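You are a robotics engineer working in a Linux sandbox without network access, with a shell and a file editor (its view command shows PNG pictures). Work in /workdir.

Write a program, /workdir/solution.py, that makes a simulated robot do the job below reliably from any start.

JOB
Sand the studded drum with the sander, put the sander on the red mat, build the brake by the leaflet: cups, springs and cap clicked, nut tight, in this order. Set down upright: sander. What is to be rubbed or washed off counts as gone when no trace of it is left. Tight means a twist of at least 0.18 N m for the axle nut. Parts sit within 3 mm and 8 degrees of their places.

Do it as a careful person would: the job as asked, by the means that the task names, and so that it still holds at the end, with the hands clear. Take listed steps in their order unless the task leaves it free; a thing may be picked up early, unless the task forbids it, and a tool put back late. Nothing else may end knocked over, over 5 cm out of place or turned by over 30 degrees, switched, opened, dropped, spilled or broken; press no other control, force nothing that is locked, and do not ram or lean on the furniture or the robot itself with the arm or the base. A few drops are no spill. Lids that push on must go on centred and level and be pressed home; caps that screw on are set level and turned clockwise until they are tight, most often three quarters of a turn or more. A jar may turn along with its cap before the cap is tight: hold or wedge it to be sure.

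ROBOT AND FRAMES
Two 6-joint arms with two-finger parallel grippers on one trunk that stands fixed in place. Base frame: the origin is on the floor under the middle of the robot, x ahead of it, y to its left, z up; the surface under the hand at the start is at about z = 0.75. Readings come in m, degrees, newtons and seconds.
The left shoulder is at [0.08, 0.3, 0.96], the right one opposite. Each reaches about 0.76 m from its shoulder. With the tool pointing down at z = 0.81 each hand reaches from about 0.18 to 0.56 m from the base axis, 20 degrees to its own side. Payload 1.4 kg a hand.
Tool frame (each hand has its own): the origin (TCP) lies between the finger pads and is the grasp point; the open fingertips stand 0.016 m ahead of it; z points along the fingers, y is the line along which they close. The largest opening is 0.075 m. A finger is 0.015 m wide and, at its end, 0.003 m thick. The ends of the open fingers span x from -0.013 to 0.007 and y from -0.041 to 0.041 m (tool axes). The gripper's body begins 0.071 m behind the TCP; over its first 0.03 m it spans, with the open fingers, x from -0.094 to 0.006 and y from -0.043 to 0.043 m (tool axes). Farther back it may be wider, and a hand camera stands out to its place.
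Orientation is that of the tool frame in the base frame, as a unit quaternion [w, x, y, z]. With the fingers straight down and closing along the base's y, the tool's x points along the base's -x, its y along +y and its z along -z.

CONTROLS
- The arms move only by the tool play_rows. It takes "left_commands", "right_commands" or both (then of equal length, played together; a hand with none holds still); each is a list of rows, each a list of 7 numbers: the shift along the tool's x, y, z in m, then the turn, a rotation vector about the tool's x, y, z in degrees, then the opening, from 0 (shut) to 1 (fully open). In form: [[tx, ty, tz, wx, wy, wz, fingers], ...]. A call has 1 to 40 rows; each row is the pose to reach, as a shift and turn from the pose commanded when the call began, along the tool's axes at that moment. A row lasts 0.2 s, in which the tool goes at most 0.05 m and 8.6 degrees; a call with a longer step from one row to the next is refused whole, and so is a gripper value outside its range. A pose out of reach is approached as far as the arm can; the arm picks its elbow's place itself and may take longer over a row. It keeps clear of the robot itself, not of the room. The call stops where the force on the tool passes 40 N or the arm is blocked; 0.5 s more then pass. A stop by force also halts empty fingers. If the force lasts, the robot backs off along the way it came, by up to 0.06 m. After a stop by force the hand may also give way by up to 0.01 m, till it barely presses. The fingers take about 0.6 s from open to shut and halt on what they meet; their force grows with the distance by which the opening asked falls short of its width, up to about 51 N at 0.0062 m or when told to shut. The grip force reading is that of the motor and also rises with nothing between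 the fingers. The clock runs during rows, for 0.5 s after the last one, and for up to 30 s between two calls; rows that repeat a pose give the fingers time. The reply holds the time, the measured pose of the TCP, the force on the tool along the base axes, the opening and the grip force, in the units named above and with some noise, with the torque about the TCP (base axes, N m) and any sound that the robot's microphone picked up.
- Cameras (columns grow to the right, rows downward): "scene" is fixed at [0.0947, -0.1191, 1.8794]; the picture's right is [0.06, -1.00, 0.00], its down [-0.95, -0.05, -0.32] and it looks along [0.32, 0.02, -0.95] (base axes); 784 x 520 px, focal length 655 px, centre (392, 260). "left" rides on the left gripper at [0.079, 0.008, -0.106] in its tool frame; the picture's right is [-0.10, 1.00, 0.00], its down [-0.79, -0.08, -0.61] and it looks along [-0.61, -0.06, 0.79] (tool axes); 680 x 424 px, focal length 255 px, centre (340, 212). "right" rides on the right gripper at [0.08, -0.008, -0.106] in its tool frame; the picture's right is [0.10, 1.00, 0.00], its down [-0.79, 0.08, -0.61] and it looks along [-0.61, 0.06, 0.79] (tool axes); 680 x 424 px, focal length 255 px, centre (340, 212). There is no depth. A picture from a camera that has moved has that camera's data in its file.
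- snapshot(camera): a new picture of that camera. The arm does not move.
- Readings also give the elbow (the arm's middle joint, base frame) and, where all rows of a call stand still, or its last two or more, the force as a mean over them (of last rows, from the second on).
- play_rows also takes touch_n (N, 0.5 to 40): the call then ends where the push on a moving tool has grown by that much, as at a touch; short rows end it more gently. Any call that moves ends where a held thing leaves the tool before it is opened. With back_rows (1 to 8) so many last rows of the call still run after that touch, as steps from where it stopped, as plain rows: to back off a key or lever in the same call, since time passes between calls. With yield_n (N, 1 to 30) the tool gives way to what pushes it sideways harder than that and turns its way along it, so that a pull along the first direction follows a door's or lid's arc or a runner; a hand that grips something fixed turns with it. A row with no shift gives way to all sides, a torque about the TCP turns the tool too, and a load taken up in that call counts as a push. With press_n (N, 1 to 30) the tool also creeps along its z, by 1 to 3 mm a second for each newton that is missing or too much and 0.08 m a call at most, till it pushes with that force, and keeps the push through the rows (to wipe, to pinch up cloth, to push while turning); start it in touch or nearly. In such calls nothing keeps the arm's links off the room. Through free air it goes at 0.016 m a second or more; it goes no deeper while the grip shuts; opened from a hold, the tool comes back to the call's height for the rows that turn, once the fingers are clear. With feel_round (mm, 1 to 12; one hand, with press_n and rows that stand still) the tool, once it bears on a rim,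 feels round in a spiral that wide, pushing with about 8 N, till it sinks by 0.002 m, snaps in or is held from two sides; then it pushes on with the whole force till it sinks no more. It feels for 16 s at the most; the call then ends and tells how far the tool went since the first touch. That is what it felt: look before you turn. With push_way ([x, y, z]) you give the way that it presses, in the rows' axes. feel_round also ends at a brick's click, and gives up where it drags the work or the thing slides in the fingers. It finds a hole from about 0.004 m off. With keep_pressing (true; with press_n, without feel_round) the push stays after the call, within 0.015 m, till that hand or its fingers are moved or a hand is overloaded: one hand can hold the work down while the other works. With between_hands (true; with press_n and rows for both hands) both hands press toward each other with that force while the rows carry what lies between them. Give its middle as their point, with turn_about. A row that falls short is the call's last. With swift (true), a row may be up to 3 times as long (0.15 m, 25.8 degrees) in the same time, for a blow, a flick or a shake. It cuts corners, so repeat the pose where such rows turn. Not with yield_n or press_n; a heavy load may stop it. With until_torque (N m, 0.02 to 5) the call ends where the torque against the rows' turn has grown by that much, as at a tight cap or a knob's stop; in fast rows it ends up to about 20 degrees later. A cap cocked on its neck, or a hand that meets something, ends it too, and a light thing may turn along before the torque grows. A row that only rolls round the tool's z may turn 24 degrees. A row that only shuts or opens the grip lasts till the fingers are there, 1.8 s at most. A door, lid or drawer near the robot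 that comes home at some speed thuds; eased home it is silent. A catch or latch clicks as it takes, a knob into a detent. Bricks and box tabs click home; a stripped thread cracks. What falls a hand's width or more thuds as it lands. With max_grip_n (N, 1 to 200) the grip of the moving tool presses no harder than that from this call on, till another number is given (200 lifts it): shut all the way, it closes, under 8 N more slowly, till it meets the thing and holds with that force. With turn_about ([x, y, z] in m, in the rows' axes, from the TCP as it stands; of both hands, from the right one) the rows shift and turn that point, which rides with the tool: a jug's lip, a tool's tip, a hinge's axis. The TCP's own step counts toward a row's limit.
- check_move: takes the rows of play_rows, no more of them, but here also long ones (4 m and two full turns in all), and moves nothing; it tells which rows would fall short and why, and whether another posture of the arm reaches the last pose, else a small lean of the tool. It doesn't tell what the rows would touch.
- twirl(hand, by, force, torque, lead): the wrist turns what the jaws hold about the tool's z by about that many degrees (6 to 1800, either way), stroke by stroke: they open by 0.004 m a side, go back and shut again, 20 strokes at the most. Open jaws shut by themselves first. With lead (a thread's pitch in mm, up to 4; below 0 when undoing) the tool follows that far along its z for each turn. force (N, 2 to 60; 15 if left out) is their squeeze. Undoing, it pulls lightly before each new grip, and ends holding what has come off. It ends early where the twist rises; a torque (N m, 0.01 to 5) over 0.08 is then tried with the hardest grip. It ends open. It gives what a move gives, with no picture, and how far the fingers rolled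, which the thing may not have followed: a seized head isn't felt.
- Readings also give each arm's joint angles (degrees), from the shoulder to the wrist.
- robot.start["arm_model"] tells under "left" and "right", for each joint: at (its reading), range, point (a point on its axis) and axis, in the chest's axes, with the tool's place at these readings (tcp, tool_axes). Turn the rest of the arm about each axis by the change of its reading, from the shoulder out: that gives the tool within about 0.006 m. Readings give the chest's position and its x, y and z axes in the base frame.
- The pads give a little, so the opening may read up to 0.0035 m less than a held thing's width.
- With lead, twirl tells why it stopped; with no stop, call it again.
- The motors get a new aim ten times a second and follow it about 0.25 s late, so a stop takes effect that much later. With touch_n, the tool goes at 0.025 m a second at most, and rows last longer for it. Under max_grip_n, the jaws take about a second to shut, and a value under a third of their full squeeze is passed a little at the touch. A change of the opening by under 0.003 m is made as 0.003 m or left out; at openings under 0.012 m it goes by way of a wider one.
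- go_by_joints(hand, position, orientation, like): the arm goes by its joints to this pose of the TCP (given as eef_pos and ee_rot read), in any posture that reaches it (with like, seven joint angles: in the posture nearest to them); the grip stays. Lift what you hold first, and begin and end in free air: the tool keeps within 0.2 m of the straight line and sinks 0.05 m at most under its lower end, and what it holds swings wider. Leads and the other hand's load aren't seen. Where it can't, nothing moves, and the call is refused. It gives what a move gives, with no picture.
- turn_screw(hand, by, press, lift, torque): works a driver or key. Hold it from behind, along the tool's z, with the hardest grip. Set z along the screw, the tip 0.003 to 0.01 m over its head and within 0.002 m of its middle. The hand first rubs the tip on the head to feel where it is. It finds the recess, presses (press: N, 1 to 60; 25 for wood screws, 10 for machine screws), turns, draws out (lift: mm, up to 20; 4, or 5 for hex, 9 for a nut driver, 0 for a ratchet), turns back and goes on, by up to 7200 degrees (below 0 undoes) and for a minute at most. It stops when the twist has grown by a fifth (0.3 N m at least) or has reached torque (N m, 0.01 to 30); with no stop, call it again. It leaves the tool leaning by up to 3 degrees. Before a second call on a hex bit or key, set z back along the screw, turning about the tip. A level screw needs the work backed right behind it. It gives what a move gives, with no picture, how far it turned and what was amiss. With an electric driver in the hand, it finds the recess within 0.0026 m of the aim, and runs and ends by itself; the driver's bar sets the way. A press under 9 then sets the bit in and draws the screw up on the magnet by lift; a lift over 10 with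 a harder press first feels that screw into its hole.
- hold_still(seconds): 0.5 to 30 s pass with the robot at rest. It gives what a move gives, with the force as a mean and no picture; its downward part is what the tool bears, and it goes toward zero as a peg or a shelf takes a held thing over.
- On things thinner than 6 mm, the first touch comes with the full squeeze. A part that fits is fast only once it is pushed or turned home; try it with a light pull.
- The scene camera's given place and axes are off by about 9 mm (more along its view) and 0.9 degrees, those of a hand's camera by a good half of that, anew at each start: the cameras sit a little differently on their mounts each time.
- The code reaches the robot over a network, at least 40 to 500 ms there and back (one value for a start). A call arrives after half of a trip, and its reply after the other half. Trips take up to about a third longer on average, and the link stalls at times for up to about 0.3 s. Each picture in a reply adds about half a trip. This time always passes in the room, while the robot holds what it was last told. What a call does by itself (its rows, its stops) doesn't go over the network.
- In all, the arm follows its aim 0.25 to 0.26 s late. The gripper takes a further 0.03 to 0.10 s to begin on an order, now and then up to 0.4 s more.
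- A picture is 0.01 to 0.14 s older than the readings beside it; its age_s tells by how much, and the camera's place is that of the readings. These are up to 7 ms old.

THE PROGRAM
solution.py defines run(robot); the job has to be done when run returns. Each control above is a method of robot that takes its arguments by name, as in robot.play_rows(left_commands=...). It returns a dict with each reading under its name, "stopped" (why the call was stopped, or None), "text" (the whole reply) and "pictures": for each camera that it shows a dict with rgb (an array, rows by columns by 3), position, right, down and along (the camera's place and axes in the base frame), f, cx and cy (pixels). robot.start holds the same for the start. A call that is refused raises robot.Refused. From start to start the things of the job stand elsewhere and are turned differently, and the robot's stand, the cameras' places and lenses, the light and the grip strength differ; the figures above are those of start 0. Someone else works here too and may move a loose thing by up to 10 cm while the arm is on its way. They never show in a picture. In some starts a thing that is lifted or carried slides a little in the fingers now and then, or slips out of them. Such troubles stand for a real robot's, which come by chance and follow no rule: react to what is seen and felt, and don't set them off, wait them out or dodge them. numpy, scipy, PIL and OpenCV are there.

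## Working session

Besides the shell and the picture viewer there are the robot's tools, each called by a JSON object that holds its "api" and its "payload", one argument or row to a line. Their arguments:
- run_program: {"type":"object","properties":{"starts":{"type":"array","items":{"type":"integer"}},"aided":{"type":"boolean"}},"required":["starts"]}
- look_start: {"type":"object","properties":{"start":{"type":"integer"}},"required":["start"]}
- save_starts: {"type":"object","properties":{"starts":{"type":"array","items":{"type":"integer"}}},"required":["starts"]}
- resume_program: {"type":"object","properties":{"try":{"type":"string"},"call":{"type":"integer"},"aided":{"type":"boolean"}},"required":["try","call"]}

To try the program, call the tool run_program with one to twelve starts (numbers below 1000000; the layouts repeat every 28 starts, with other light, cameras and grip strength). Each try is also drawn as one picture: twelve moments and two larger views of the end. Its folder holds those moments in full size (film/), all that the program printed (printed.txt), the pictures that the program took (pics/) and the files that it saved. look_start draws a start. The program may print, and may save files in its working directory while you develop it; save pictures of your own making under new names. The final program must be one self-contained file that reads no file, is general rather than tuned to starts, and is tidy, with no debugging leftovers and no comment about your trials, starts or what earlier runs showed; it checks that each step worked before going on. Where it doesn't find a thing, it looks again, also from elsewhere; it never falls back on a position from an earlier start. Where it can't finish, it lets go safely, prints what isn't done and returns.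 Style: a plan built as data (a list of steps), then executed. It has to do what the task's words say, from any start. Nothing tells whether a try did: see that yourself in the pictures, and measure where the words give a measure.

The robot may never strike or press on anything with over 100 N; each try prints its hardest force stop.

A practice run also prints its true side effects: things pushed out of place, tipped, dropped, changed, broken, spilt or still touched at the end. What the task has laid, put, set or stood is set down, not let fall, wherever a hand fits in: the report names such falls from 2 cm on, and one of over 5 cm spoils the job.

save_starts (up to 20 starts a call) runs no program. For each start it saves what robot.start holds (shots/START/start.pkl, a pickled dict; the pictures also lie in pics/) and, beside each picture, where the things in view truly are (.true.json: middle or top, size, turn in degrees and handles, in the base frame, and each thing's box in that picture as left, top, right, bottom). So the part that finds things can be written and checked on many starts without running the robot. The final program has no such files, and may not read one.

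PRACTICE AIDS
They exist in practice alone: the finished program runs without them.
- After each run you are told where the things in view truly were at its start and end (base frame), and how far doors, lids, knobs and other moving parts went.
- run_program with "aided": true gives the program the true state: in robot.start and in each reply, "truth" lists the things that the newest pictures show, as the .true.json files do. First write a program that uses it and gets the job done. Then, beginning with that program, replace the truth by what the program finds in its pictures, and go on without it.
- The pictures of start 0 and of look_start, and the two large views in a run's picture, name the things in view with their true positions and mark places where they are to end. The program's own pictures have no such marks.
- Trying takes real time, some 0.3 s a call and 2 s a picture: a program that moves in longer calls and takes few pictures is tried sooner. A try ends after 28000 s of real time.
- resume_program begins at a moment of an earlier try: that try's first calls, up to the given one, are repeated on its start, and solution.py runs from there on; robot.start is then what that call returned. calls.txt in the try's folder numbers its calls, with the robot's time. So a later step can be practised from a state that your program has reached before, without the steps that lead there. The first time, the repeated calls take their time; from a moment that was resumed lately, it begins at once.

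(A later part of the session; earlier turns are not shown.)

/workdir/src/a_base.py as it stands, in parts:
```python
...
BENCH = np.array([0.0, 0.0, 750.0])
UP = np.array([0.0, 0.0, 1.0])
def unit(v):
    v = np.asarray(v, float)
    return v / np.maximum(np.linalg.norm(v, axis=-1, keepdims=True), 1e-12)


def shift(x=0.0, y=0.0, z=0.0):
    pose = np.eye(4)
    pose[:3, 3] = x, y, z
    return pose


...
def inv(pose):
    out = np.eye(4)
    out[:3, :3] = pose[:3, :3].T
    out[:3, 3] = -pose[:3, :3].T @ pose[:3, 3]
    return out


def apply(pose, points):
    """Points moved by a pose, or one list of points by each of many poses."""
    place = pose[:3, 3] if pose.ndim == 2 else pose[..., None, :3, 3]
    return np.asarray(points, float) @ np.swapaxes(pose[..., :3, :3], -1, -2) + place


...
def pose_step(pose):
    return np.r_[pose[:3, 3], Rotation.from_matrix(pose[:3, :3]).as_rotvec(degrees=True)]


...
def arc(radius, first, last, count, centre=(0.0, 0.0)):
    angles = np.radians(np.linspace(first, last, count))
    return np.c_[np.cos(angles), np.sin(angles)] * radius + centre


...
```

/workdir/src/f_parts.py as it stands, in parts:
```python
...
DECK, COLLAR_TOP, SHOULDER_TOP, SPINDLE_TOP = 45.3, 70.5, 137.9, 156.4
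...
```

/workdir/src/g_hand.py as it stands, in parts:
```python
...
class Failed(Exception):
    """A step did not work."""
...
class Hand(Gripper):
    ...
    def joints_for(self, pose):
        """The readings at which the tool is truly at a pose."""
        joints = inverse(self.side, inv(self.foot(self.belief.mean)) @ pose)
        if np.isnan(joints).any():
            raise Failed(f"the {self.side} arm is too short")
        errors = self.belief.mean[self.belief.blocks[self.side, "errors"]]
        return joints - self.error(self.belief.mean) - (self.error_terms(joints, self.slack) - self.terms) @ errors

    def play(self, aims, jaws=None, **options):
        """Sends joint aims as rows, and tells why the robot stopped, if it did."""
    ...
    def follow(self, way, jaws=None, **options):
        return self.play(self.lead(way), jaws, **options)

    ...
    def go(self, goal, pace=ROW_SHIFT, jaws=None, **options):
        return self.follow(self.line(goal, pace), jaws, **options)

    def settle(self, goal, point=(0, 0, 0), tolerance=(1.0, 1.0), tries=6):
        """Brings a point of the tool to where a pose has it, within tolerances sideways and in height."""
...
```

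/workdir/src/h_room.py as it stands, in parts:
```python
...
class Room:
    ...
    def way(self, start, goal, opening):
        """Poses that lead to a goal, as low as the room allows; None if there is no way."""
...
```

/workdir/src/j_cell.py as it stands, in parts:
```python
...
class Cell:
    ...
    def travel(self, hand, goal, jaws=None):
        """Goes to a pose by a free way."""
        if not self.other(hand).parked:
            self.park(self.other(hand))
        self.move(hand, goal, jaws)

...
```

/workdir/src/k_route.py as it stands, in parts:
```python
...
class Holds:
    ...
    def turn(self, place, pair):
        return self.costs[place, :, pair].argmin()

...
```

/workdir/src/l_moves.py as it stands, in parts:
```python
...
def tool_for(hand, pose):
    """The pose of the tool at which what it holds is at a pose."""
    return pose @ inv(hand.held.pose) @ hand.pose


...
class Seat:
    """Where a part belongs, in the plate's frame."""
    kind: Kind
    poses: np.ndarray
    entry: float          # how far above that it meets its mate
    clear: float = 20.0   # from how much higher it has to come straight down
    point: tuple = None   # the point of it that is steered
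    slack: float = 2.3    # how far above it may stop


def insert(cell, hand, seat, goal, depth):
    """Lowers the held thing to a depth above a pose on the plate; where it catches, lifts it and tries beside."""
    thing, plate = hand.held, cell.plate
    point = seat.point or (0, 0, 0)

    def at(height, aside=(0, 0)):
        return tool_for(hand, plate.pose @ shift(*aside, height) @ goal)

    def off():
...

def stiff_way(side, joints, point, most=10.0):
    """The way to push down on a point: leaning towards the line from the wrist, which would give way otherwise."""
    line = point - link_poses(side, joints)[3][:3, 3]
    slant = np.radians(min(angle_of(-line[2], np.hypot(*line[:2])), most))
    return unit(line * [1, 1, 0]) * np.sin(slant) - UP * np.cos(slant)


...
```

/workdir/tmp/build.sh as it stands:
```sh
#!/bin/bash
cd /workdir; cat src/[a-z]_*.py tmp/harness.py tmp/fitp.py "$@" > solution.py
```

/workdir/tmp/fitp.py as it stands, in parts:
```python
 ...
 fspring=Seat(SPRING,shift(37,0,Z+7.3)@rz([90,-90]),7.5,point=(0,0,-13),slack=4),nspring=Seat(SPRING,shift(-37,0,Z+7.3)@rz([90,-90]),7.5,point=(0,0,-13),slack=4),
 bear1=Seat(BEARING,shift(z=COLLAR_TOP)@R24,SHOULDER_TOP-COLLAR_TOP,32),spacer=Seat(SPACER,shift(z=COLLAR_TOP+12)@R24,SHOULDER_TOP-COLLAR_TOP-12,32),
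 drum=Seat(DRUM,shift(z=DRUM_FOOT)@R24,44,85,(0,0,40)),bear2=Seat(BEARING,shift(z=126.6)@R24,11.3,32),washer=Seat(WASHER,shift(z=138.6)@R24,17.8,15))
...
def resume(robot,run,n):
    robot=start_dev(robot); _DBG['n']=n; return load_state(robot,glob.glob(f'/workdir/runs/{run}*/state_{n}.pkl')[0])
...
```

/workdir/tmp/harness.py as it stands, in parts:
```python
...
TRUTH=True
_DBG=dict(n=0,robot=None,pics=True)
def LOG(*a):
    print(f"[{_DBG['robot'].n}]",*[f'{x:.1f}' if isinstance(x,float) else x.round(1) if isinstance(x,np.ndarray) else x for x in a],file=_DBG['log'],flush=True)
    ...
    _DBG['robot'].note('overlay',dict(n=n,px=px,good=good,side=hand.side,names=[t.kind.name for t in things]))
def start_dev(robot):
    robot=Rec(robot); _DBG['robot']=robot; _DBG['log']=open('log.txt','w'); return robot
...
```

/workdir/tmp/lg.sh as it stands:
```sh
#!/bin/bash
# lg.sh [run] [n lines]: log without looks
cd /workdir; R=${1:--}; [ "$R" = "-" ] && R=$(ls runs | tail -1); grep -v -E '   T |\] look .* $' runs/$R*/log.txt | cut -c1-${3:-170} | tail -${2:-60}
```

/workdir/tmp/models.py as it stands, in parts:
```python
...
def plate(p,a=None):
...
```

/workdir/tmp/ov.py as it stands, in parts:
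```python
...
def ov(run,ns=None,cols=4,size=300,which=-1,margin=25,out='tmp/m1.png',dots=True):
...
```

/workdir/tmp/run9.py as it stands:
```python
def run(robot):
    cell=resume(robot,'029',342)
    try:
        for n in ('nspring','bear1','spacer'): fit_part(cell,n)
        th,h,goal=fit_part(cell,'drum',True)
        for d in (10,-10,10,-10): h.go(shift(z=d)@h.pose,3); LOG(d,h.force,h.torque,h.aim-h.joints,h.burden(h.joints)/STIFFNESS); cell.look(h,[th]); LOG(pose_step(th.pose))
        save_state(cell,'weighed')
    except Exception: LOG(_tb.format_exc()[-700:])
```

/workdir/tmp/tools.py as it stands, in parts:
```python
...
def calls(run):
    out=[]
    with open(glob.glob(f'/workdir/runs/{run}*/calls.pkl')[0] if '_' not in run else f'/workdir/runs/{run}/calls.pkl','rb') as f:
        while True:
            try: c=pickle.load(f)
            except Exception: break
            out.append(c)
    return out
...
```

```bash
cd /workdir && python - <<'EOF'
import sys; sys.path.insert(0,'tmp')
from ov import *
C=calls('030_start24'); n=0
for name,kw,r in C:
    if name in('overlay','start'): continue
    n+=1
    if n in (57,59,61,66,67,81,110,137,169,184,240) : print(n,[((np.array(t['centre'])*1000-BENCH).round(1).tolist(),t['yaw'],t['tilt']) for t in r['truth'] if 'bearing' in t['name'] and t['centre'][2]>.78])
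ov('030_start24',[57,59,60,61,62,63,90,91,172,171],cols=3,size=380,margin=35)
EOF
grep -E '^\[(5[0-9]|6[0-9]|9[0-9]|17[0-9])\] (look)' runs/030_start24/log.txt
```

```text
57 [([344.0, 108.0, 39.0], -36.0, 0)]
59 [([544.0, 68.0, 173.0], -46.0, 0)]
61 [([544.0, 67.0, 148.0], -46.0, 0)]
66 [([545.0, 70.0, 140.0], -46.0, 2)]
67 [([545.0, 70.0, 139.0], -45.0, 2)]
81 [([545.0, 70.0, 138.0], -46.0, 2)]
110 [([545.0, 70.0, 137.0], -46.0, 1)]
137 [([543.0, 68.0, 144.0], -46.0, 1)]
169 [([545.0, 70.0, 136.0], -46.0, 2)]
184 [([545.0, 70.0, 136.0], -46.0, 1)]
240 [([545.0, 70.0, 136.0], -46.0, 1)]
[50] look r bearing:0.77/204 f0.79 s1.4 
[52] look r bearing:0.77/204 f0.82 s2.7 
[57] look r bearing:0.72/188 f0.74 s1.4 
[59] look r plate:0.64/254 bearing:0.75/188 f0.79 s2.1 
[61] look r plate:0.61/290 bearing:0.73/160 f0.81 s2.4 
[90] look r plate:0.61/277 bearing:0.73/155 f0.81 s2.0 
[171] look r plate:0.60/284 bearing:0.72/156 f0.81 s2.2 
```

View /workdir/tmp/m1.png

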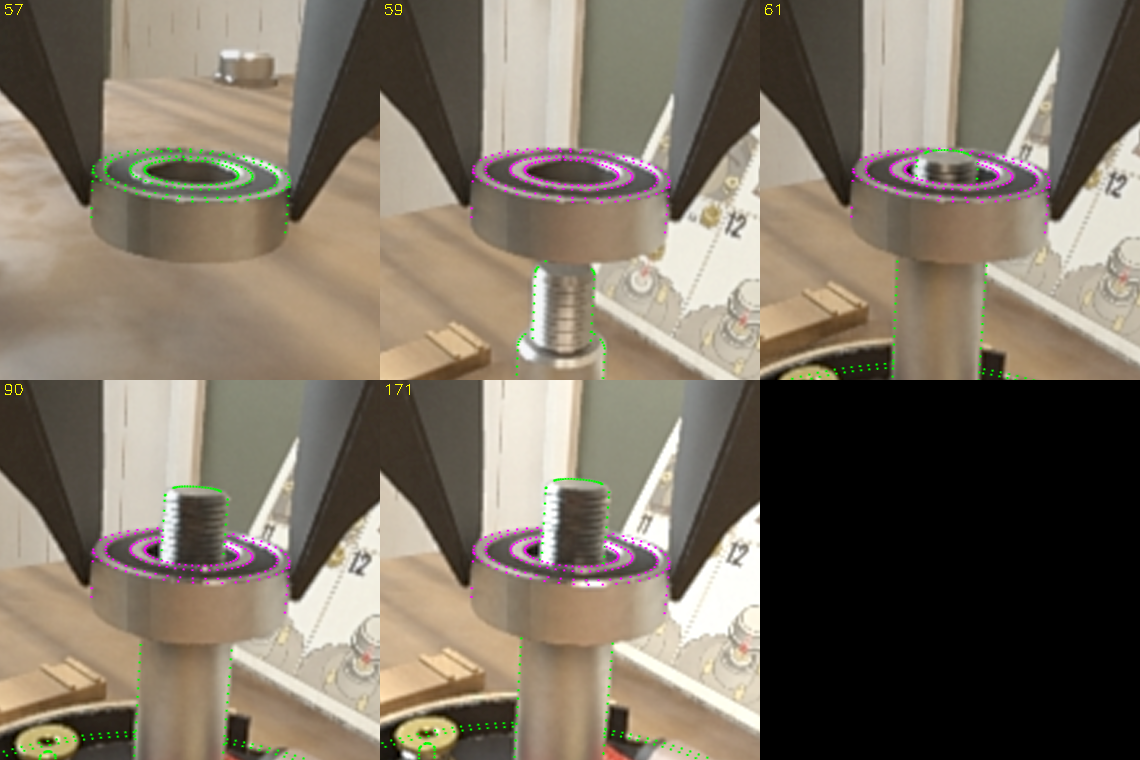

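```bash
cd /workdir && tmp/e <<'EOF'
cut('src/l_moves.py','def insert(','def stiff_way','''class Insertion:
    """Lowers a held thing to a depth above a pose on the plate."""

    def __init__(self, cell, hand, seat, goal, depth):
        self.cell, self.hand, self.thing, self.seat, self.goal, self.depth = cell, hand, hand.held, seat, goal, depth
        self.point = apply(goal, seat.point)

    def at(self, height, aside=(0, 0), tilt=(0, 0)):
        moved = shift(*self.point + [*aside, height]) @ turn([*tilt, 0]) @ shift(*-self.point)
        return tool_for(self.hand, self.cell.plate.pose @ moved @ self.goal)

    @property
    def off(self):
        return apply(inv(self.cell.plate.pose) @ self.thing.pose, self.seat.point) - self.point

    @property
    def down(self):
        return self.off[2] < self.depth + self.seat.slack

    def look(self):
        self.cell.look(self.hand, [self.cell.plate, self.thing])

    def hover(self, height, aside, tolerance, tries):
        point = apply(inv(self.hand.pose) @ self.thing.pose, self.seat.point)
        self.hand.settle(self.at(height, aside), point, tolerance, tries)

    def sink(self, aside, tilt=(0, 0), force=3.0):
        """Goes down by a short stretch; tells how far it got."""
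        before, self.hand.push = self.off[2], -force * UP
        self.hand.follow([self.hand.joints_for(self.at(max(before - step, self.depth - 2), aside, tilt)) for step in (3, 6, 8, 8)])
        LOG("sink", np.array(aside), np.array(tilt), self.off, pose_step(inv(self.cell.plate.pose) @ self.thing.pose @ inv(self.goal))[3:], self.hand.force, TT(self.thing))
        return before - self.off[2]

    def enter(self):
        """Taps about the entry, most widely along the line of sight, till the thing goes in."""
        hand, entry = self.hand, self.seat.entry
        self.cell.travel(hand, self.at(entry + self.seat.clear))
        self.look()
        self.hover(entry + self.seat.clear, (0, 0), (2, 4), 2)
        asides = np.mgrid[-5:5.1:0.5, -5:5.1:0.5].reshape(2, -1).T
        sight = unit((inv(self.cell.plate.pose) @ hand.eye)[:2, 3] - self.point[:2])
        chances = np.exp(-0.5 * (((asides @ sight) / 2.0) ** 2 + ((asides @ [sight[1], -sight[0]]) / 1.1) ** 2))
        for attempt in range(24):
            aside, hand.push = asides[chances.argmax()], np.zeros(3)
            hand.go(self.at(entry + 5, aside), 8)
            if attempt % 4 == 0:
                self.look()
            self.hover(entry + 3.5, aside, (0.8, 2.5), 4)
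            while self.sink(aside) > 2 and not self.down and self.off[2] > entry - 4:
                pass
            if self.down or self.off[2] < entry - 4:
                return
            chances *= 1 - 0.7 * np.exp(-np.square(asides - self.off[:2]).sum(1) / 1.2)
        raise Failed(f"the {self.thing.kind.name} does not go in")

    def slide(self):
        """Follows the mate down; where the thing catches, eases it and tilts it another way."""
        hand, tilt, catches = self.hand, np.zeros(2), 0
        hand.play([hand.aim], max_grip_n=self.seat.grip)
        while not self.down:
            if self.sink(self.off[:2], tilt, 2.0) < 2 and not self.down:
                catches += 1
                if catches > 30:
                    raise Failed(f"the {self.thing.kind.name} is stuck")
                tilt = arc(1.2 + catches / 20, 137.5 * catches, 0, 1)[0]
                hand.push = np.zeros(3)
                hand.follow([hand.joints_for(self.at(self.off[2] + 2, self.off[:2], tilt))] * 3)
        hand.play([hand.aim], max_grip_n=200)


def insert(cell, hand, seat, goal, depth):
    insertion = Insertion(cell, hand, seat, goal, depth)
    insertion.enter()
    if not insertion.down:
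        insertion.slide()


''')
sub('src/l_moves.py','point: tuple = None   #','point: tuple = (0, 0, 0)   #')
sub('src/l_moves.py','    slack: float = 2.3    # how far above it may stop\n','    slack: float = 2.3    # how far above it may stop\n    grip: float = 200.0   # the squeeze with which it slides down\n')
sub('tmp/fitp.py','SHOULDER_TOP-COLLAR_TOP,32)','SHOULDER_TOP-COLLAR_TOP,32,grip=4)')
sub('tmp/fitp.py','SHOULDER_TOP-COLLAR_TOP-12,32)','SHOULDER_TOP-COLLAR_TOP-12,32,grip=4)')
sub('tmp/harness.py','def start_dev','''def TT(th):
    if not TRUTH: return ''
    c=apply(th.pose,th.kind.middle); L=[(np.linalg.norm(np.array(t['centre'])*1000-BENCH-c),t) for t in _DBG['robot'].truth or [] if 'centre' in t and th.kind.name.split()[-1] in t['name']]
    if not L: return ''
    t=min(L,key=lambda a:a[0])[1]; return f"T{(np.array(t['centre'])*1000-BENCH).round().astype(int).tolist()}/{t['yaw']:.0f}/{t['tilt']}"
def start_dev''')
sub('tmp/run9.py',"resume(robot,'029',342)","resume(robot,'030',399)")
sub('tmp/run9.py',"'nspring',","")
EOF
tmp/build.sh tmp/run9.py
```

```text
(no output)
```

{"api": "resume_program", "payload": {
  "try": "runs/030_start24",
  "call": 399,
  "aided": true
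}}

```text
start 24: the program ran to its end; ended at 749 s after 166 calls; force stops 0; side effects: br spacer is still touched; picture: runs/031_start24/film.png
truly, at the start (base frame, m): sander middle [0.343, -0.138, 0.768], turned -103.0 degrees; studded drum middle [0.55, -0.166, 0.798], turned 51.0 degrees; red mat top [0.36, -0.27, 0.755], turned -90.0 degrees; wheel cylinder middle [0.366, 0.378, 0.763], turned 72.0 degrees; relined shoe middle [0.484, 0.415, 0.764], turned 77.0 degrees; wheel bearing middle [0.345, 0.108, 0.756], turned -36.0 degrees; relined shoe middle [0.422, 0.275, 0.764], turned -97.0 degrees; wheel bearing middle [0.406, 0.184, 0.756], turned 49.0 degrees; spacer tube middle [0.425, 0.061, 0.772], turned -174.0 degrees; axle washer middle [0.365, 0.035, 0.763], turned -90.0 degrees; hold-down cup middle [0.533, 0.488, 0.756], turned -8.0 degrees; hold-down cup middle [0.375, 0.44, 0.756], turned -128.0 degrees; return spring middle [0.653, 0.217, 0.754], turned -140.0 degrees; return spring middle [0.625, 0.376, 0.754], turned -17.0 degrees; axle nut middle [0.384, -0.025, 0.756], turned -144.0 degrees; dust cap middle [0.639, 0.47, 0.765], turned 4.0 degrees
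truly, at the end (base frame, m): sander middle [0.343, -0.138, 0.768], turned -103.0 degrees; studded drum middle [0.55, -0.166, 0.798], turned 51.0 degrees; red mat top [0.36, -0.27, 0.755], turned -90.0 degrees; wheel cylinder middle [0.601, 0.07, 0.809], turned -89.0 degrees; relined shoe middle [0.544, 0.109, 0.809], turned 90.0 degrees; wheel bearing middle [0.545, 0.07, 0.881], turned -44.0 degrees; relined shoe middle [0.544, 0.031, 0.809], turned -90.0 degrees; wheel bearing middle [0.407, 0.184, 0.756], turned 50.0 degrees; spacer tube middle [0.545, 0.07, 0.909], turned 164.0 degrees; axle washer middle [0.365, 0.035, 0.763], turned -90.0 degrees; hold-down cup middle [0.545, 0.126, 0.817], turned -120.0 degrees; hold-down cup middle [0.545, 0.014, 0.817], turned -148.0 degrees; return spring middle [0.508, 0.07, 0.812], turned 91.0 degrees; return spring middle [0.582, 0.07, 0.812], turned 88.0 degrees; axle nut middle [0.384, -0.025, 0.756], turned -144.0 degrees; cork-lined disc middle [0.455, -0.59, 0.819], turned 0.0 degrees
```

```bash
cd /workdir && tmp/lg.sh - 70 150
```

```text
[14] sink [1.1 3.6] [-0.9  0.8] [ 2.5  4.4 55.2] [-0.7  0.5  0. ] [1.  0.5 5.4] T[545, 70, 139]/-45/1
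[15] sink [2.5 4.4] [-0.9  0.8] [ 3.4  3.8 54.8] [-0.6  0.7 -0.1] [-0.4 -0.2  4.5] T[545, 70, 139]/-45/1
[17] sink [4.3 4.9] [ 0.1 -1.3] [ 5.3  5.  50.3] [ 0.4 -1.5 -0.3] [ 1.1 -0.4  6.2] T[545, 70, 139]/-45/2
[18] sink [5.3 5. ] [ 0.1 -1.3] [ 5.7  5.7 49.2] [ 0.6 -1.6 -0.2] [ 0.2 -1.6  4.6] T[545, 70, 139]/-45/2
[20] sink [4.7 5.3] [0.8 1.1] [ 5.6  6.5 46. ] [ 1.3  0.9 -0.4] [-0.8  0.4  3.3] T[545, 70, 138]/-45/3
[21] sink [5.6 6.5] [0.8 1.1] [ 6.4  7.9 43.9] [1.4 1.  0. ] [0.  0.9 3.7] T[545, 70, 138]/-45/3
[22] sink [6.4 7.9] [0.8 1.1] [ 7.2  8.2 40.8] [ 1.2  1.  -0.1] [0.2 0.1 3.5] T[545, 70, 138]/-45/3
[23] sink [7.2 8.2] [0.8 1.1] [ 7.3  8.5 34.9] [ 0.8  1.  -0. ] [-2.5 -2.   2.8] T[545, 70, 138]/-45/2
[24] sink [7.3 8.5] [0.8 1.1] [ 8.1  9.6 29.6] [ 1.2  0.6 -0. ] [1.1 0.7 3.8] T[545, 70, 138]/-45/3
[25] sink [8.1 9.6] [0.8 1.1] [ 8.2 10.2 23.3] [ 1.   0.7 -0.1] [-0.2 -0.2  4.4] T[545, 70, 138]/-45/3
[26] sink [ 8.2 10.2] [0.8 1.1] [ 9.2 11.1 20.7] [1.1 0.6 0.1] [ 0.1 -1.4  4.1] T[545, 70, 138]/-45/3
[27] sink [ 9.2 11.1] [0.8 1.1] [ 9.7 11.6 17.7] [ 1.2  0.6 -0. ] [1.3 0.6 2.7] T[545, 70, 138]/-45/3
[28] sink [ 9.7 11.6] [0.8 1.1] [ 9.9 12.  13.2] [1.1 0.7 0.1] [-2.2 -2.1  3.9] T[545, 70, 138]/-45/3
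[29] sink [ 9.9 12. ] [0.8 1.1] [10.6 12.1 13.2] [ 1.   0.7 -0. ] [-1.3 -1.   4.1] T[545, 70, 138]/-45/3
[31] sink [ 8.4 12. ] [-1.4 -0.2] [11.6 12.3  5.9] [-1.  -0.6 -0.4] [-2.5 -3.7  2.9] T[545, 70, 138]/-46/3
[32] sink [11.6 12.3] [-1.4 -0.2] [13.  12.1  5.5] [-0.8 -0.5 -0.3] [-1.1 -0.7  5.3] T[545, 70, 138]/-46/3
[34] sink [14.6 14.9] [ 1.2 -0.8] [15.5 15.   3.5] [ 1.6 -1.2 -0.1] [-0.2 -0.2  3.4] T[545, 70, 138]/-45/3
[35] sink [15.5 15. ] [ 1.2 -0.8] [15.5 15.5  2.3] [ 1.6 -1.2  0. ] [-0.4 -0.4  3.3] T[545, 70, 138]/-45/3
[41] look r plate:0.49/262 bearing:0.22/146 f0.67 s3.4 BAD
[41]    T
[41] end [0. 0. 0. 0. 0. 0.]
[41] saved bearing 440
[41] route spacer 0.3 24 l5@[425  61   0]:0.3 l5@[544  70  82]:-0.1
[50] took spacer left off [ 0.1  0.1 -0.1  0.   0.1  0. ] opening 26.0 [-0.6  0.5 -0.1]
[52] route spacer -0.1 1 l0@[424  61  34]:0.0 l0@[544  70  82]:-0.1
[52] grasp [ -3.1  -0.1  34.4  -0.2 137.4  -0.3] 138.0 [ 0.7 -0.2 -2.6]
[52] saved spacer held 451
[63] sink [0. 0.] [0 0] [ 2.4 -1.  60.7] [-0.3 -0.7 -0.2] [-2.1  1.1  8.5] T[548, 68, 165]/164/1
[69] sink [0. 0.] [0 0] [ 2.4 -0.8 60.7] [-0.3 -0.7  0. ] [-1.3  0.7  9.7] T[548, 68, 165]/164/1
[75] sink [0. 0.] [0 0] [ 2.4 -1.4 60.6] [-0.3 -0.6 -0.1] [-1.   1.1  9.5] T[548, 68, 165]/164/1
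[81] sink [0. 0.] [0 0] [ 2.4 -1.1 60. ] [-0.3 -0.6  0.1] [-1.6  0.5 10.8] T[548, 69, 165]/165/1
[88] sink [0. 0.] [0 0] [ 2.3 -0.8 60.4] [-0.2 -0.6  0. ] [ 1.6  0.3 10.8] T[548, 69, 165]/165/1
[90] sink [0. 0.] [0 0] [ 1.9 -0.7 59.1] [-0.3 -0.6 -0.1] [-2.7  0.8  9.8] T[548, 69, 164]/165/1
[92] sink [0. 0.] [0 0] [ 1.7 -0.9 58.5] [-0.3 -0.8 -0. ] [-0.5  1.2 10.5] T[547, 69, 164]/165/1
[96] sink [-0.5  0. ] [0 0] [ 0.1  0.1 57.9] [-0.1 -0.5 -0.2] [-3.   0.9 10.3] T[545, 69, 163]/164/1
[100] sink [-1.  1.] [0 0] [ 0.8  0.  58.7] [-0.4 -0.6  0.2] [-0.3  0.2 10.3] T[546, 69, 163]/165/1
[102] sink [-1.  1.] [0 0] [ 0.1  0.8 58. ] [-0.1 -0.5 -0.1] [-1.8  0.5  9.7] T[545, 70, 163]/165/1
[104] sink [-1.5  0.5] [0 0] [-0.8  0.1 57.5] [-0.2 -0.6 -0.1] [-1.4  1.6 10. ] T[545, 70, 162]/165/1
[107] sink [-1.5  1.5] [0 0] [ 0.2  0.2 57.1] [-0.4 -0.9  0. ] [-1.2  0.4 10.6] T[545, 70, 162]/165/1
[110] sink [-2.  1.] [0 0] [ 1.1 -0.2 57.2] [-0.5 -0.9  0.1] [-0.4 -0.7 10.9] T[546, 69, 162]/165/1
[112] sink [-2.  1.] [0 0] [ 0.4  0.2 57. ] [-0.3 -0.7 -0.1] [-0.7  0.3  9.8] T[545, 70, 161]/164/1
[114] sink [-2.  1.] [0 0] [-0.9  0.9 56. ] [-0.2 -0.6  0.1] [-1.5  0.3  9.9] T[544, 70, 161]/164/1
[120] sink [-2.   1.5] [0 0] [-2.1  1.7 56.7] [ 0.1  0.1 -0.1] [-0.1  0.4  8.3] T[543, 71, 161]/164/0
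[127] sink [ 0.  -1.5] [0 0] [ 1.4 -0.4 56.2] [-0.1 -0.2  0. ] [-1.7 -0.5 11.5] T[546, 68, 160]/164/0
[131] sink [ 0.  -1.5] [0 0] [ 0.7 -0.6 56.2] [ 0.3 -0.2  0.2] [-2.1  0.  10. ] T[545, 68, 160]/164/1
[136] sink [-2.  0.] [0 0] [-0.1 -0.9 54.8] [-0.2 -0.7 -0.1] [-3.   1.7  8.9] T[545, 69, 160]/164/1
[137] sink [-2.  0.] [0 0] [-0.1 -0.7 54.8] [-0.2 -0.7  0. ] [-1.1  0.2  8.3] T[545, 69, 160]/164/1
[143] sink [-2.  0.] [0 0] [-1.6 -0.2 55.5] [-0.1 -0.   0.2] [-1.   0.3  7.5] T[544, 70, 160]/164/0
[144] sink [-2.  0.] [0 0] [ 0.1 -0.5 55.3] [-0.1 -0.5 -0.1] [-0.8  0.3  9.6] T[545, 69, 159]/164/1
[151] sink [-2.  0.] [0 0] [-0.4 -0.2 54.7] [-0.2 -0.5  0. ] [-2.8  0.7  8.4] T[545, 69, 159]/164/1
[157] sink [-2.5  0.5] [0 0] [-1.6  0.8 55. ] [-0.1 -0.3  0.3] [-0.2 -0.8  7.4] T[544, 70, 159]/164/1
[158] sink [-2.5  0.5] [0 0] [-1.7  0.6 54.6] [-0.1 -0.4 -0.1] [-2.6  0.4  7.7] T[544, 70, 159]/164/1
[161] sink [-0.5  2. ] [0 0] [ 0.3  1.7 55.1] [-0.2 -0.3  0.2] [-0.9  0.7  7.4] T[545, 70, 159]/164/1
[162] sink [-0.5  2. ] [0 0] [ 0.1  0.9 54.8] [-0.1 -0.4  0. ] [-1.4  1.3  7. ] T[545, 70, 159]/164/1
[165] sink [ 0.5 -2. ] [0 0] [-0.6 -0.6 55.3] [0.3 0.1 0.1] [0.6 0.2 7.9] T[545, 69, 159]/164/1
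[166] sink [ 0.5 -2. ] [0 0] [-0.9 -0.3 54.5] [0.2 0.1 0.3] [-1.7  0.5  8.6] T[545, 70, 159]/164/1
[166] Traceback (most recent call last):
  File "solution.py", line 1692, in run
    for n in ('bear1','spacer'): fit_part(cell,n)
                                 ~~~~~~~~^^^^^^^^
  File "solution.py", line 1680, in fit_part
    insert(cell,h,seat,goal,above); done=not K.touches
    ~~~~~~^^^^^^^^^^^^^^^^^^^^^^^^
  File "solution.py", line 1518, in insert
    insertion.enter()
    ~~~~~~~~~~~~~~~^^
  File "solution.py", line 1499, in enter
    raise Failed(f"the {self.thing.kind.name} does not go in")
<run_path>.Failed: the spacer does not go in
```

```bash
cd /workdir && python - <<'EOF'
import sys; sys.path.insert(0,'tmp')
from ov import *
C=calls('031_start24'); n=0; last=None
for name,kw,r in C:
    if name in('overlay','start'): continue
    n+=1
    a=[((np.array(t['centre'])*1000-BENCH).round(1).tolist(),t['tilt']) for t in r['truth'] if 'bearing' in t['name'] and t['centre'][2]>.78]
    if a!=last: print(n,a,end='; ')
    last=a
print()
print([t for t in r['truth'] if 'bearing' in t['name']][0], {k:r[k] for k in r if 'grip' in k})
ov('031_start24',[41,160,159,161,140,139,138,141],cols=3,size=380,margin=45,dots=False)
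EOF
ls runs/031_start24/pics | tail -3
```

```text
1 [([542.0, 68.0, 172.0], 1)]; 3 [([543.0, 67.0, 149.0], 0)]; 5 [([544.0, 67.0, 144.0], 0)]; 6 [([543.0, 68.0, 145.0], 0)]; 7 [([544.0, 69.0, 144.0], 1)]; 8 [([543.0, 68.0, 144.0], 0)]; 9 [([545.0, 70.0, 140.0], 1)]; 11 [([545.0, 70.0, 139.0], 1)]; 17 [([545.0, 70.0, 139.0], 2)]; 20 [([545.0, 70.0, 138.0], 3)]; 23 [([545.0, 70.0, 138.0], 2)]; 24 [([545.0, 70.0, 138.0], 3)]; 57 [([545.0, 70.0, 138.0], 1)]; 63 [([545.0, 70.0, 137.0], 1)]; 90 [([545.0, 70.0, 136.0], 1)]; 96 [([545.0, 70.0, 135.0], 1)]; 104 [([545.0, 70.0, 134.0], 1)]; 110 [([545.0, 70.0, 133.0], 1)]; 120 [([545.0, 70.0, 132.0], 0)]; 131 [([545.0, 70.0, 132.0], 1)]; 133 [([545.0, 70.0, 132.0], 0)]; 136 [([545.0, 70.0, 132.0], 1)]; 143 [([545.0, 70.0, 132.0], 0)]; 144 [([545.0, 70.0, 131.0], 1)]; 145 [([545.0, 70.0, 131.0], 0)]; 151 [([545.0, 70.0, 131.0], 1)]; 
{'name': 'wheel bearing', 'centre': [0.545, 0.07, 0.881], 'size': [0.042, 0.042, 0.012], 'yaw': -44.0, 'tilt': 1, 'foot_top_z': [0.875, 0.887]} {'left_grip_force': 60.0, 'right_grip_force': 0.0}
575_left.png
599_left.json
599_left.png
```

View /workdir/tmp/m1.png

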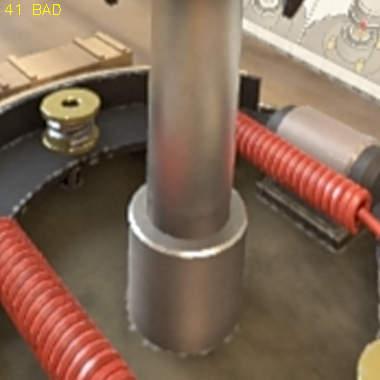

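```bash
cd /workdir && tmp/e <<'EOF'
cut('src/l_moves.py','    def slide(self)','def insert(','''    def slide(self):
        """Follows the mate down, pushing as hard as the fit asks."""
        force, aside = 3.0, self.off[:2]
        while not self.down:
            if self.sink(aside, (0, 0), force) < 2 and not self.down:
                force += 2
                if force > 27:
                    raise Failed(f"the {self.thing.kind.name} is stuck")
                LOG("force", force)


''')
EOF
tmp/build.sh tmp/run9.py
```

```text
(no output)
```

{"api": "resume_program", "payload": {
  "try": "runs/030_start24",
  "call": 399,
  "aided": true
}}

```text
start 24: the program ran to its end; ended at 620 s after 31 calls; force stops 0; side effects: br bearing0 is still touched; picture: runs/032_start24/film.png
truly, at the start (base frame, m): sander middle [0.343, -0.138, 0.768], turned -103.0 degrees; studded drum middle [0.55, -0.166, 0.798], turned 51.0 degrees; red mat top [0.36, -0.27, 0.755], turned -90.0 degrees; wheel cylinder middle [0.366, 0.378, 0.763], turned 72.0 degrees; relined shoe middle [0.484, 0.415, 0.764], turned 77.0 degrees; wheel bearing middle [0.345, 0.108, 0.756], turned -36.0 degrees; relined shoe middle [0.422, 0.275, 0.764], turned -97.0 degrees; wheel bearing middle [0.406, 0.184, 0.756], turned 49.0 degrees; spacer tube middle [0.425, 0.061, 0.772], turned -174.0 degrees; axle washer middle [0.365, 0.035, 0.763], turned -90.0 degrees; hold-down cup middle [0.533, 0.488, 0.756], turned -8.0 degrees; hold-down cup middle [0.375, 0.44, 0.756], turned -128.0 degrees; return spring middle [0.653, 0.217, 0.754], turned -140.0 degrees; return spring middle [0.625, 0.376, 0.754], turned -17.0 degrees; axle nut middle [0.384, -0.025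, 0.756], turned -144.0 degrees; dust cap middle [0.639, 0.47, 0.765], turned 4.0 degrees
truly, at the end (base frame, m): sander middle [0.343, -0.138, 0.768], turned -103.0 degrees; studded drum middle [0.55, -0.166, 0.798], turned 51.0 degrees; red mat top [0.36, -0.27, 0.755], turned -90.0 degrees; wheel cylinder middle [0.601, 0.07, 0.809], turned -89.0 degrees; relined shoe middle [0.544, 0.109, 0.809], turned 90.0 degrees; wheel bearing middle [0.545, 0.07, 0.827], turned -46.0 degrees; relined shoe middle [0.544, 0.031, 0.809], turned -90.0 degrees; wheel bearing middle [0.407, 0.184, 0.756], turned 50.0 degrees; spacer tube middle [0.425, 0.061, 0.772], turned -174.0 degrees; axle washer middle [0.365, 0.035, 0.763], turned -90.0 degrees; hold-down cup middle [0.545, 0.126, 0.817], turned -120.0 degrees; hold-down cup middle [0.545, 0.014, 0.817], turned -148.0 degrees; return spring middle [0.508, 0.07, 0.812], turned 91.0 degrees; return spring middle [0.582, 0.07, 0.812], turned 88.0 degrees; dust cap middle [0.639, 0.47, 0.765], turned 4.0 degrees; brake leaflet middle [0.834, 0.068, 0.883], turned -96.0 degrees
```

```bash
cd /workdir && tmp/lg.sh - 700 150 | sed 's/\[0 0\] //' | head -70
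```

```text
[0] route bearing -0.0 1 r0@[343 112  34]:0.0 r0@[544  70  70]:-0.0
[0] grasp [ -9.3  -0.2  19.3  -0.1 137.7  -0.2] 138.4 [ 0.5 -0.3 -1.7]
[0] saved bearing held 399
[9] sink [0. 0.] [ 2.2  1.  61.5] [ 0.2 -0.4 -0.1] [-1.6 -1.3  3.4] T[545, 70, 139]/-46/2
[10] sink [2.2 1. ] [ 2.6  1.5 60.1] [ 0.2 -0.3  0. ] [-0.5 -1.   8.3] T[545, 70, 138]/-45/1
[10] force 5.0
[11] sink [2.2 1. ] [ 2.7  2.3 59.8] [ 0.3 -0.2  0.2] [-3.1 -1.2  9.9] T[545, 70, 138]/-45/1
[11] force 7.0
[12] sink [2.2 1. ] [ 3.   2.1 59.8] [ 0.3 -0.3  0. ] [-1.9 -0.2 11.4] T[545, 70, 138]/-45/1
[12] force 9.0
[13] sink [2.2 1. ] [ 2.8  1.2 56.9] [ 0.1 -0.2 -0.1] [-2.1 -0.7 12. ] T[545, 70, 136]/-45/1
[14] sink [2.2 1. ] [ 2.6  2.3 55.3] [ 0.4 -0.3  0.1] [-0.1 -0.5 12.8] T[545, 70, 134]/-45/1
[14] force 11.0
[15] sink [2.2 1. ] [ 2.6  1.6 53.4] [ 0.3 -0.3  0.1] [-1.5  0.6 12.5] T[545, 70, 133]/-45/1
[15] force 13.0
[16] sink [2.2 1. ] [ 3.6  3.8 49. ] [ 0.7 -0.7  0.4] [-1.4 -2.2  2.9] T[545, 70, 122]/-45/1
[17] sink [2.2 1. ] [ 4.8  2.7 41.2] [ 0.7 -1.2  0.1] [-2.  -2.3  3.1] T[545, 70, 114]/-45/2
[18] sink [2.2 1. ] [ 5.2  2.4 33.8] [ 0.6 -1.2 -0. ] [-1.3 -1.6  2.5] T[545, 70, 107]/-46/2
[19] sink [2.2 1. ] [ 5.2  2.1 27.8] [ 0.6 -1.3 -0.1] [-1.3 -2.2  4. ] T[545, 70, 101]/-46/2
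[20] sink [2.2 1. ] [ 4.9  2.5 21.4] [ 0.6 -1.  -0.1] [-1.3 -0.3  3.6] T[545, 70, 95]/-46/1
[21] sink [2.2 1. ] [ 5.1  2.1 14.4] [ 0.5 -1.1 -0.2] [-0.9 -1.   3. ] T[545, 70, 88]/-46/1
[22] sink [2.2 1. ] [4.8 2.2 8. ] [ 0.5 -1.1 -0.2] [-1.6 -1.2  2.9] T[545, 70, 81]/-46/1
[23] sink [2.2 1. ] [5.  2.4 4. ] [ 0.5 -1.1 -0.1] [-1.3 -1.5  3.4] T[545, 70, 77]/-46/1
[24] sink [2.2 1. ] [4.8 2.7 3.9] [ 0.6 -1.2 -0. ] [-1.4 -1.8  2.8] T[545, 70, 77]/-45/1
[24] force 15.0
[25] sink [2.2 1. ] [5.3 3.1 4.4] [ 0.8 -1.4 -0. ] [ 0.  -0.2  2.4] T[545, 70, 77]/-45/1
[25] force 17.0
[26] sink [2.2 1. ] [5.9 3.3 4.9] [ 1.  -1.7 -0.1] [-3.  -2.9  3.7] T[545, 70, 77]/-46/1
[26] force 19.0
[27] sink [2.2 1. ] [6.  3.9 5.5] [ 1.3 -2.  -0. ] [-2.9 -1.4  3.1] T[545, 70, 77]/-46/1
[27] force 21.0
[28] sink [2.2 1. ] [6.8 4.5 6.5] [ 1.4 -2.  -0.1] [-3.1 -1.4  2.6] T[545, 70, 77]/-46/1
[28] force 23.0
[29] sink [2.2 1. ] [6.6 4.8 6.2] [ 1.6 -2.2 -0.1] [-6.9 -5.5  4.4] T[545, 70, 77]/-46/1
[29] force 25.0
[30] sink [2.2 1. ] [6.9 5.6 7.1] [ 1.9 -2.4  0. ] [-4.2 -3.7  0.8] T[545, 70, 77]/-46/0
[30] force 27.0
[31] sink [2.2 1. ] [7.7 6.3 8.1] [ 1.8 -2.2  0.1] [-6.  -5.   4.4] T[545, 70, 77]/-46/0
[31] Traceback (most recent call last):
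  File "solution.py", line 1688, in run
    for n in ('bear1','spacer'): fit_part(cell,n)
                                 ~~~~~~~~^^^^^^^^
  File "solution.py", line 1676, in fit_part
    insert(cell,h,seat,goal,above); done=not K.touches
    ~~~~~~^^^^^^^^^^^^^^^^^^^^^^^^
  File "solution.py", line 1516, in insert
    insertion.slide()
    ~~~~~~~~~~~~~~~^^
  File "solution.py", line 1508, in slide
    raise Failed(f"the {self.thing.kind.name} is stuck")
<run_path>.Failed: the bearing is stuck
```

```bash
cd /workdir && python - <<'EOF'
import sys; sys.path.insert(0,'tmp')
from ov import *
C=calls('032_start24'); n=0; last=None
for name,kw,r in C:
    if name in('overlay','start'): continue
    n+=1
    if n in(14,15,16,17,18,23,24,30): print(n,r['stopped'],r['right_opening'],r['right_eef_pos'],r['clock'],np.round(kw['right_commands'][-1],3),len(kw['right_commands']))
EOF
```

```text
14 None 0.0407 [0.54, 0.0643, 0.8986] 581.1 [ 0.    0.    0.   -0.74 -0.16 -0.27  0.  ] 4
15 None 0.0407 [0.5395, 0.0634, 0.896] 582.4 [ 0.02 -0.    0.01  0.57  3.17  0.23  0.  ] 4
16 stopped in row 4 (right hand): the arm was blocked; the commanded pose is now the measured one 0.0407 [0.54, 0.0651, 0.8908] 584.3 [ 0.02  0.    0.01 -0.16  3.09  0.41  0.  ] 4
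17 stopped in row 6 (right hand): the arm was blocked; the commanded pose is now the measured one 0.0407 [0.5401, 0.0653, 0.8829] 586.6 [ 0.13  0.    0.03  0.38 20.6   2.93  0.  ] 6
18 stopped in row 6 (right hand): the arm was blocked; the commanded pose is now the measured one 0.0407 [0.5402, 0.0655, 0.8755] 588.9 [ 0.13  0.01  0.02 -0.88 20.81  2.95  0.  ] 6
23 stopped in row 6 (right hand): the arm was blocked; the commanded pose is now the measured one 0.0407 [0.5397, 0.0661, 0.8457] 600.4 [ 0.13  0.01  0.02 -1.27 20.57  2.33  0.  ] 6
24 stopped in row 6 (right hand): the arm was blocked; the commanded pose is now the measured one 0.0407 [0.5394, 0.0665, 0.8457] 602.9 [ 0.13  0.01  0.02 -1.23 20.57  2.46  0.  ] 6
30 stopped in row 8 (right hand): the arm was blocked; the commanded pose is now the measured one 0.0407 [0.5383, 0.0671, 0.8444] 617.7 [ 0.23  0.02 -0.   -2.16 39.37  3.8   0.  ] 8
```

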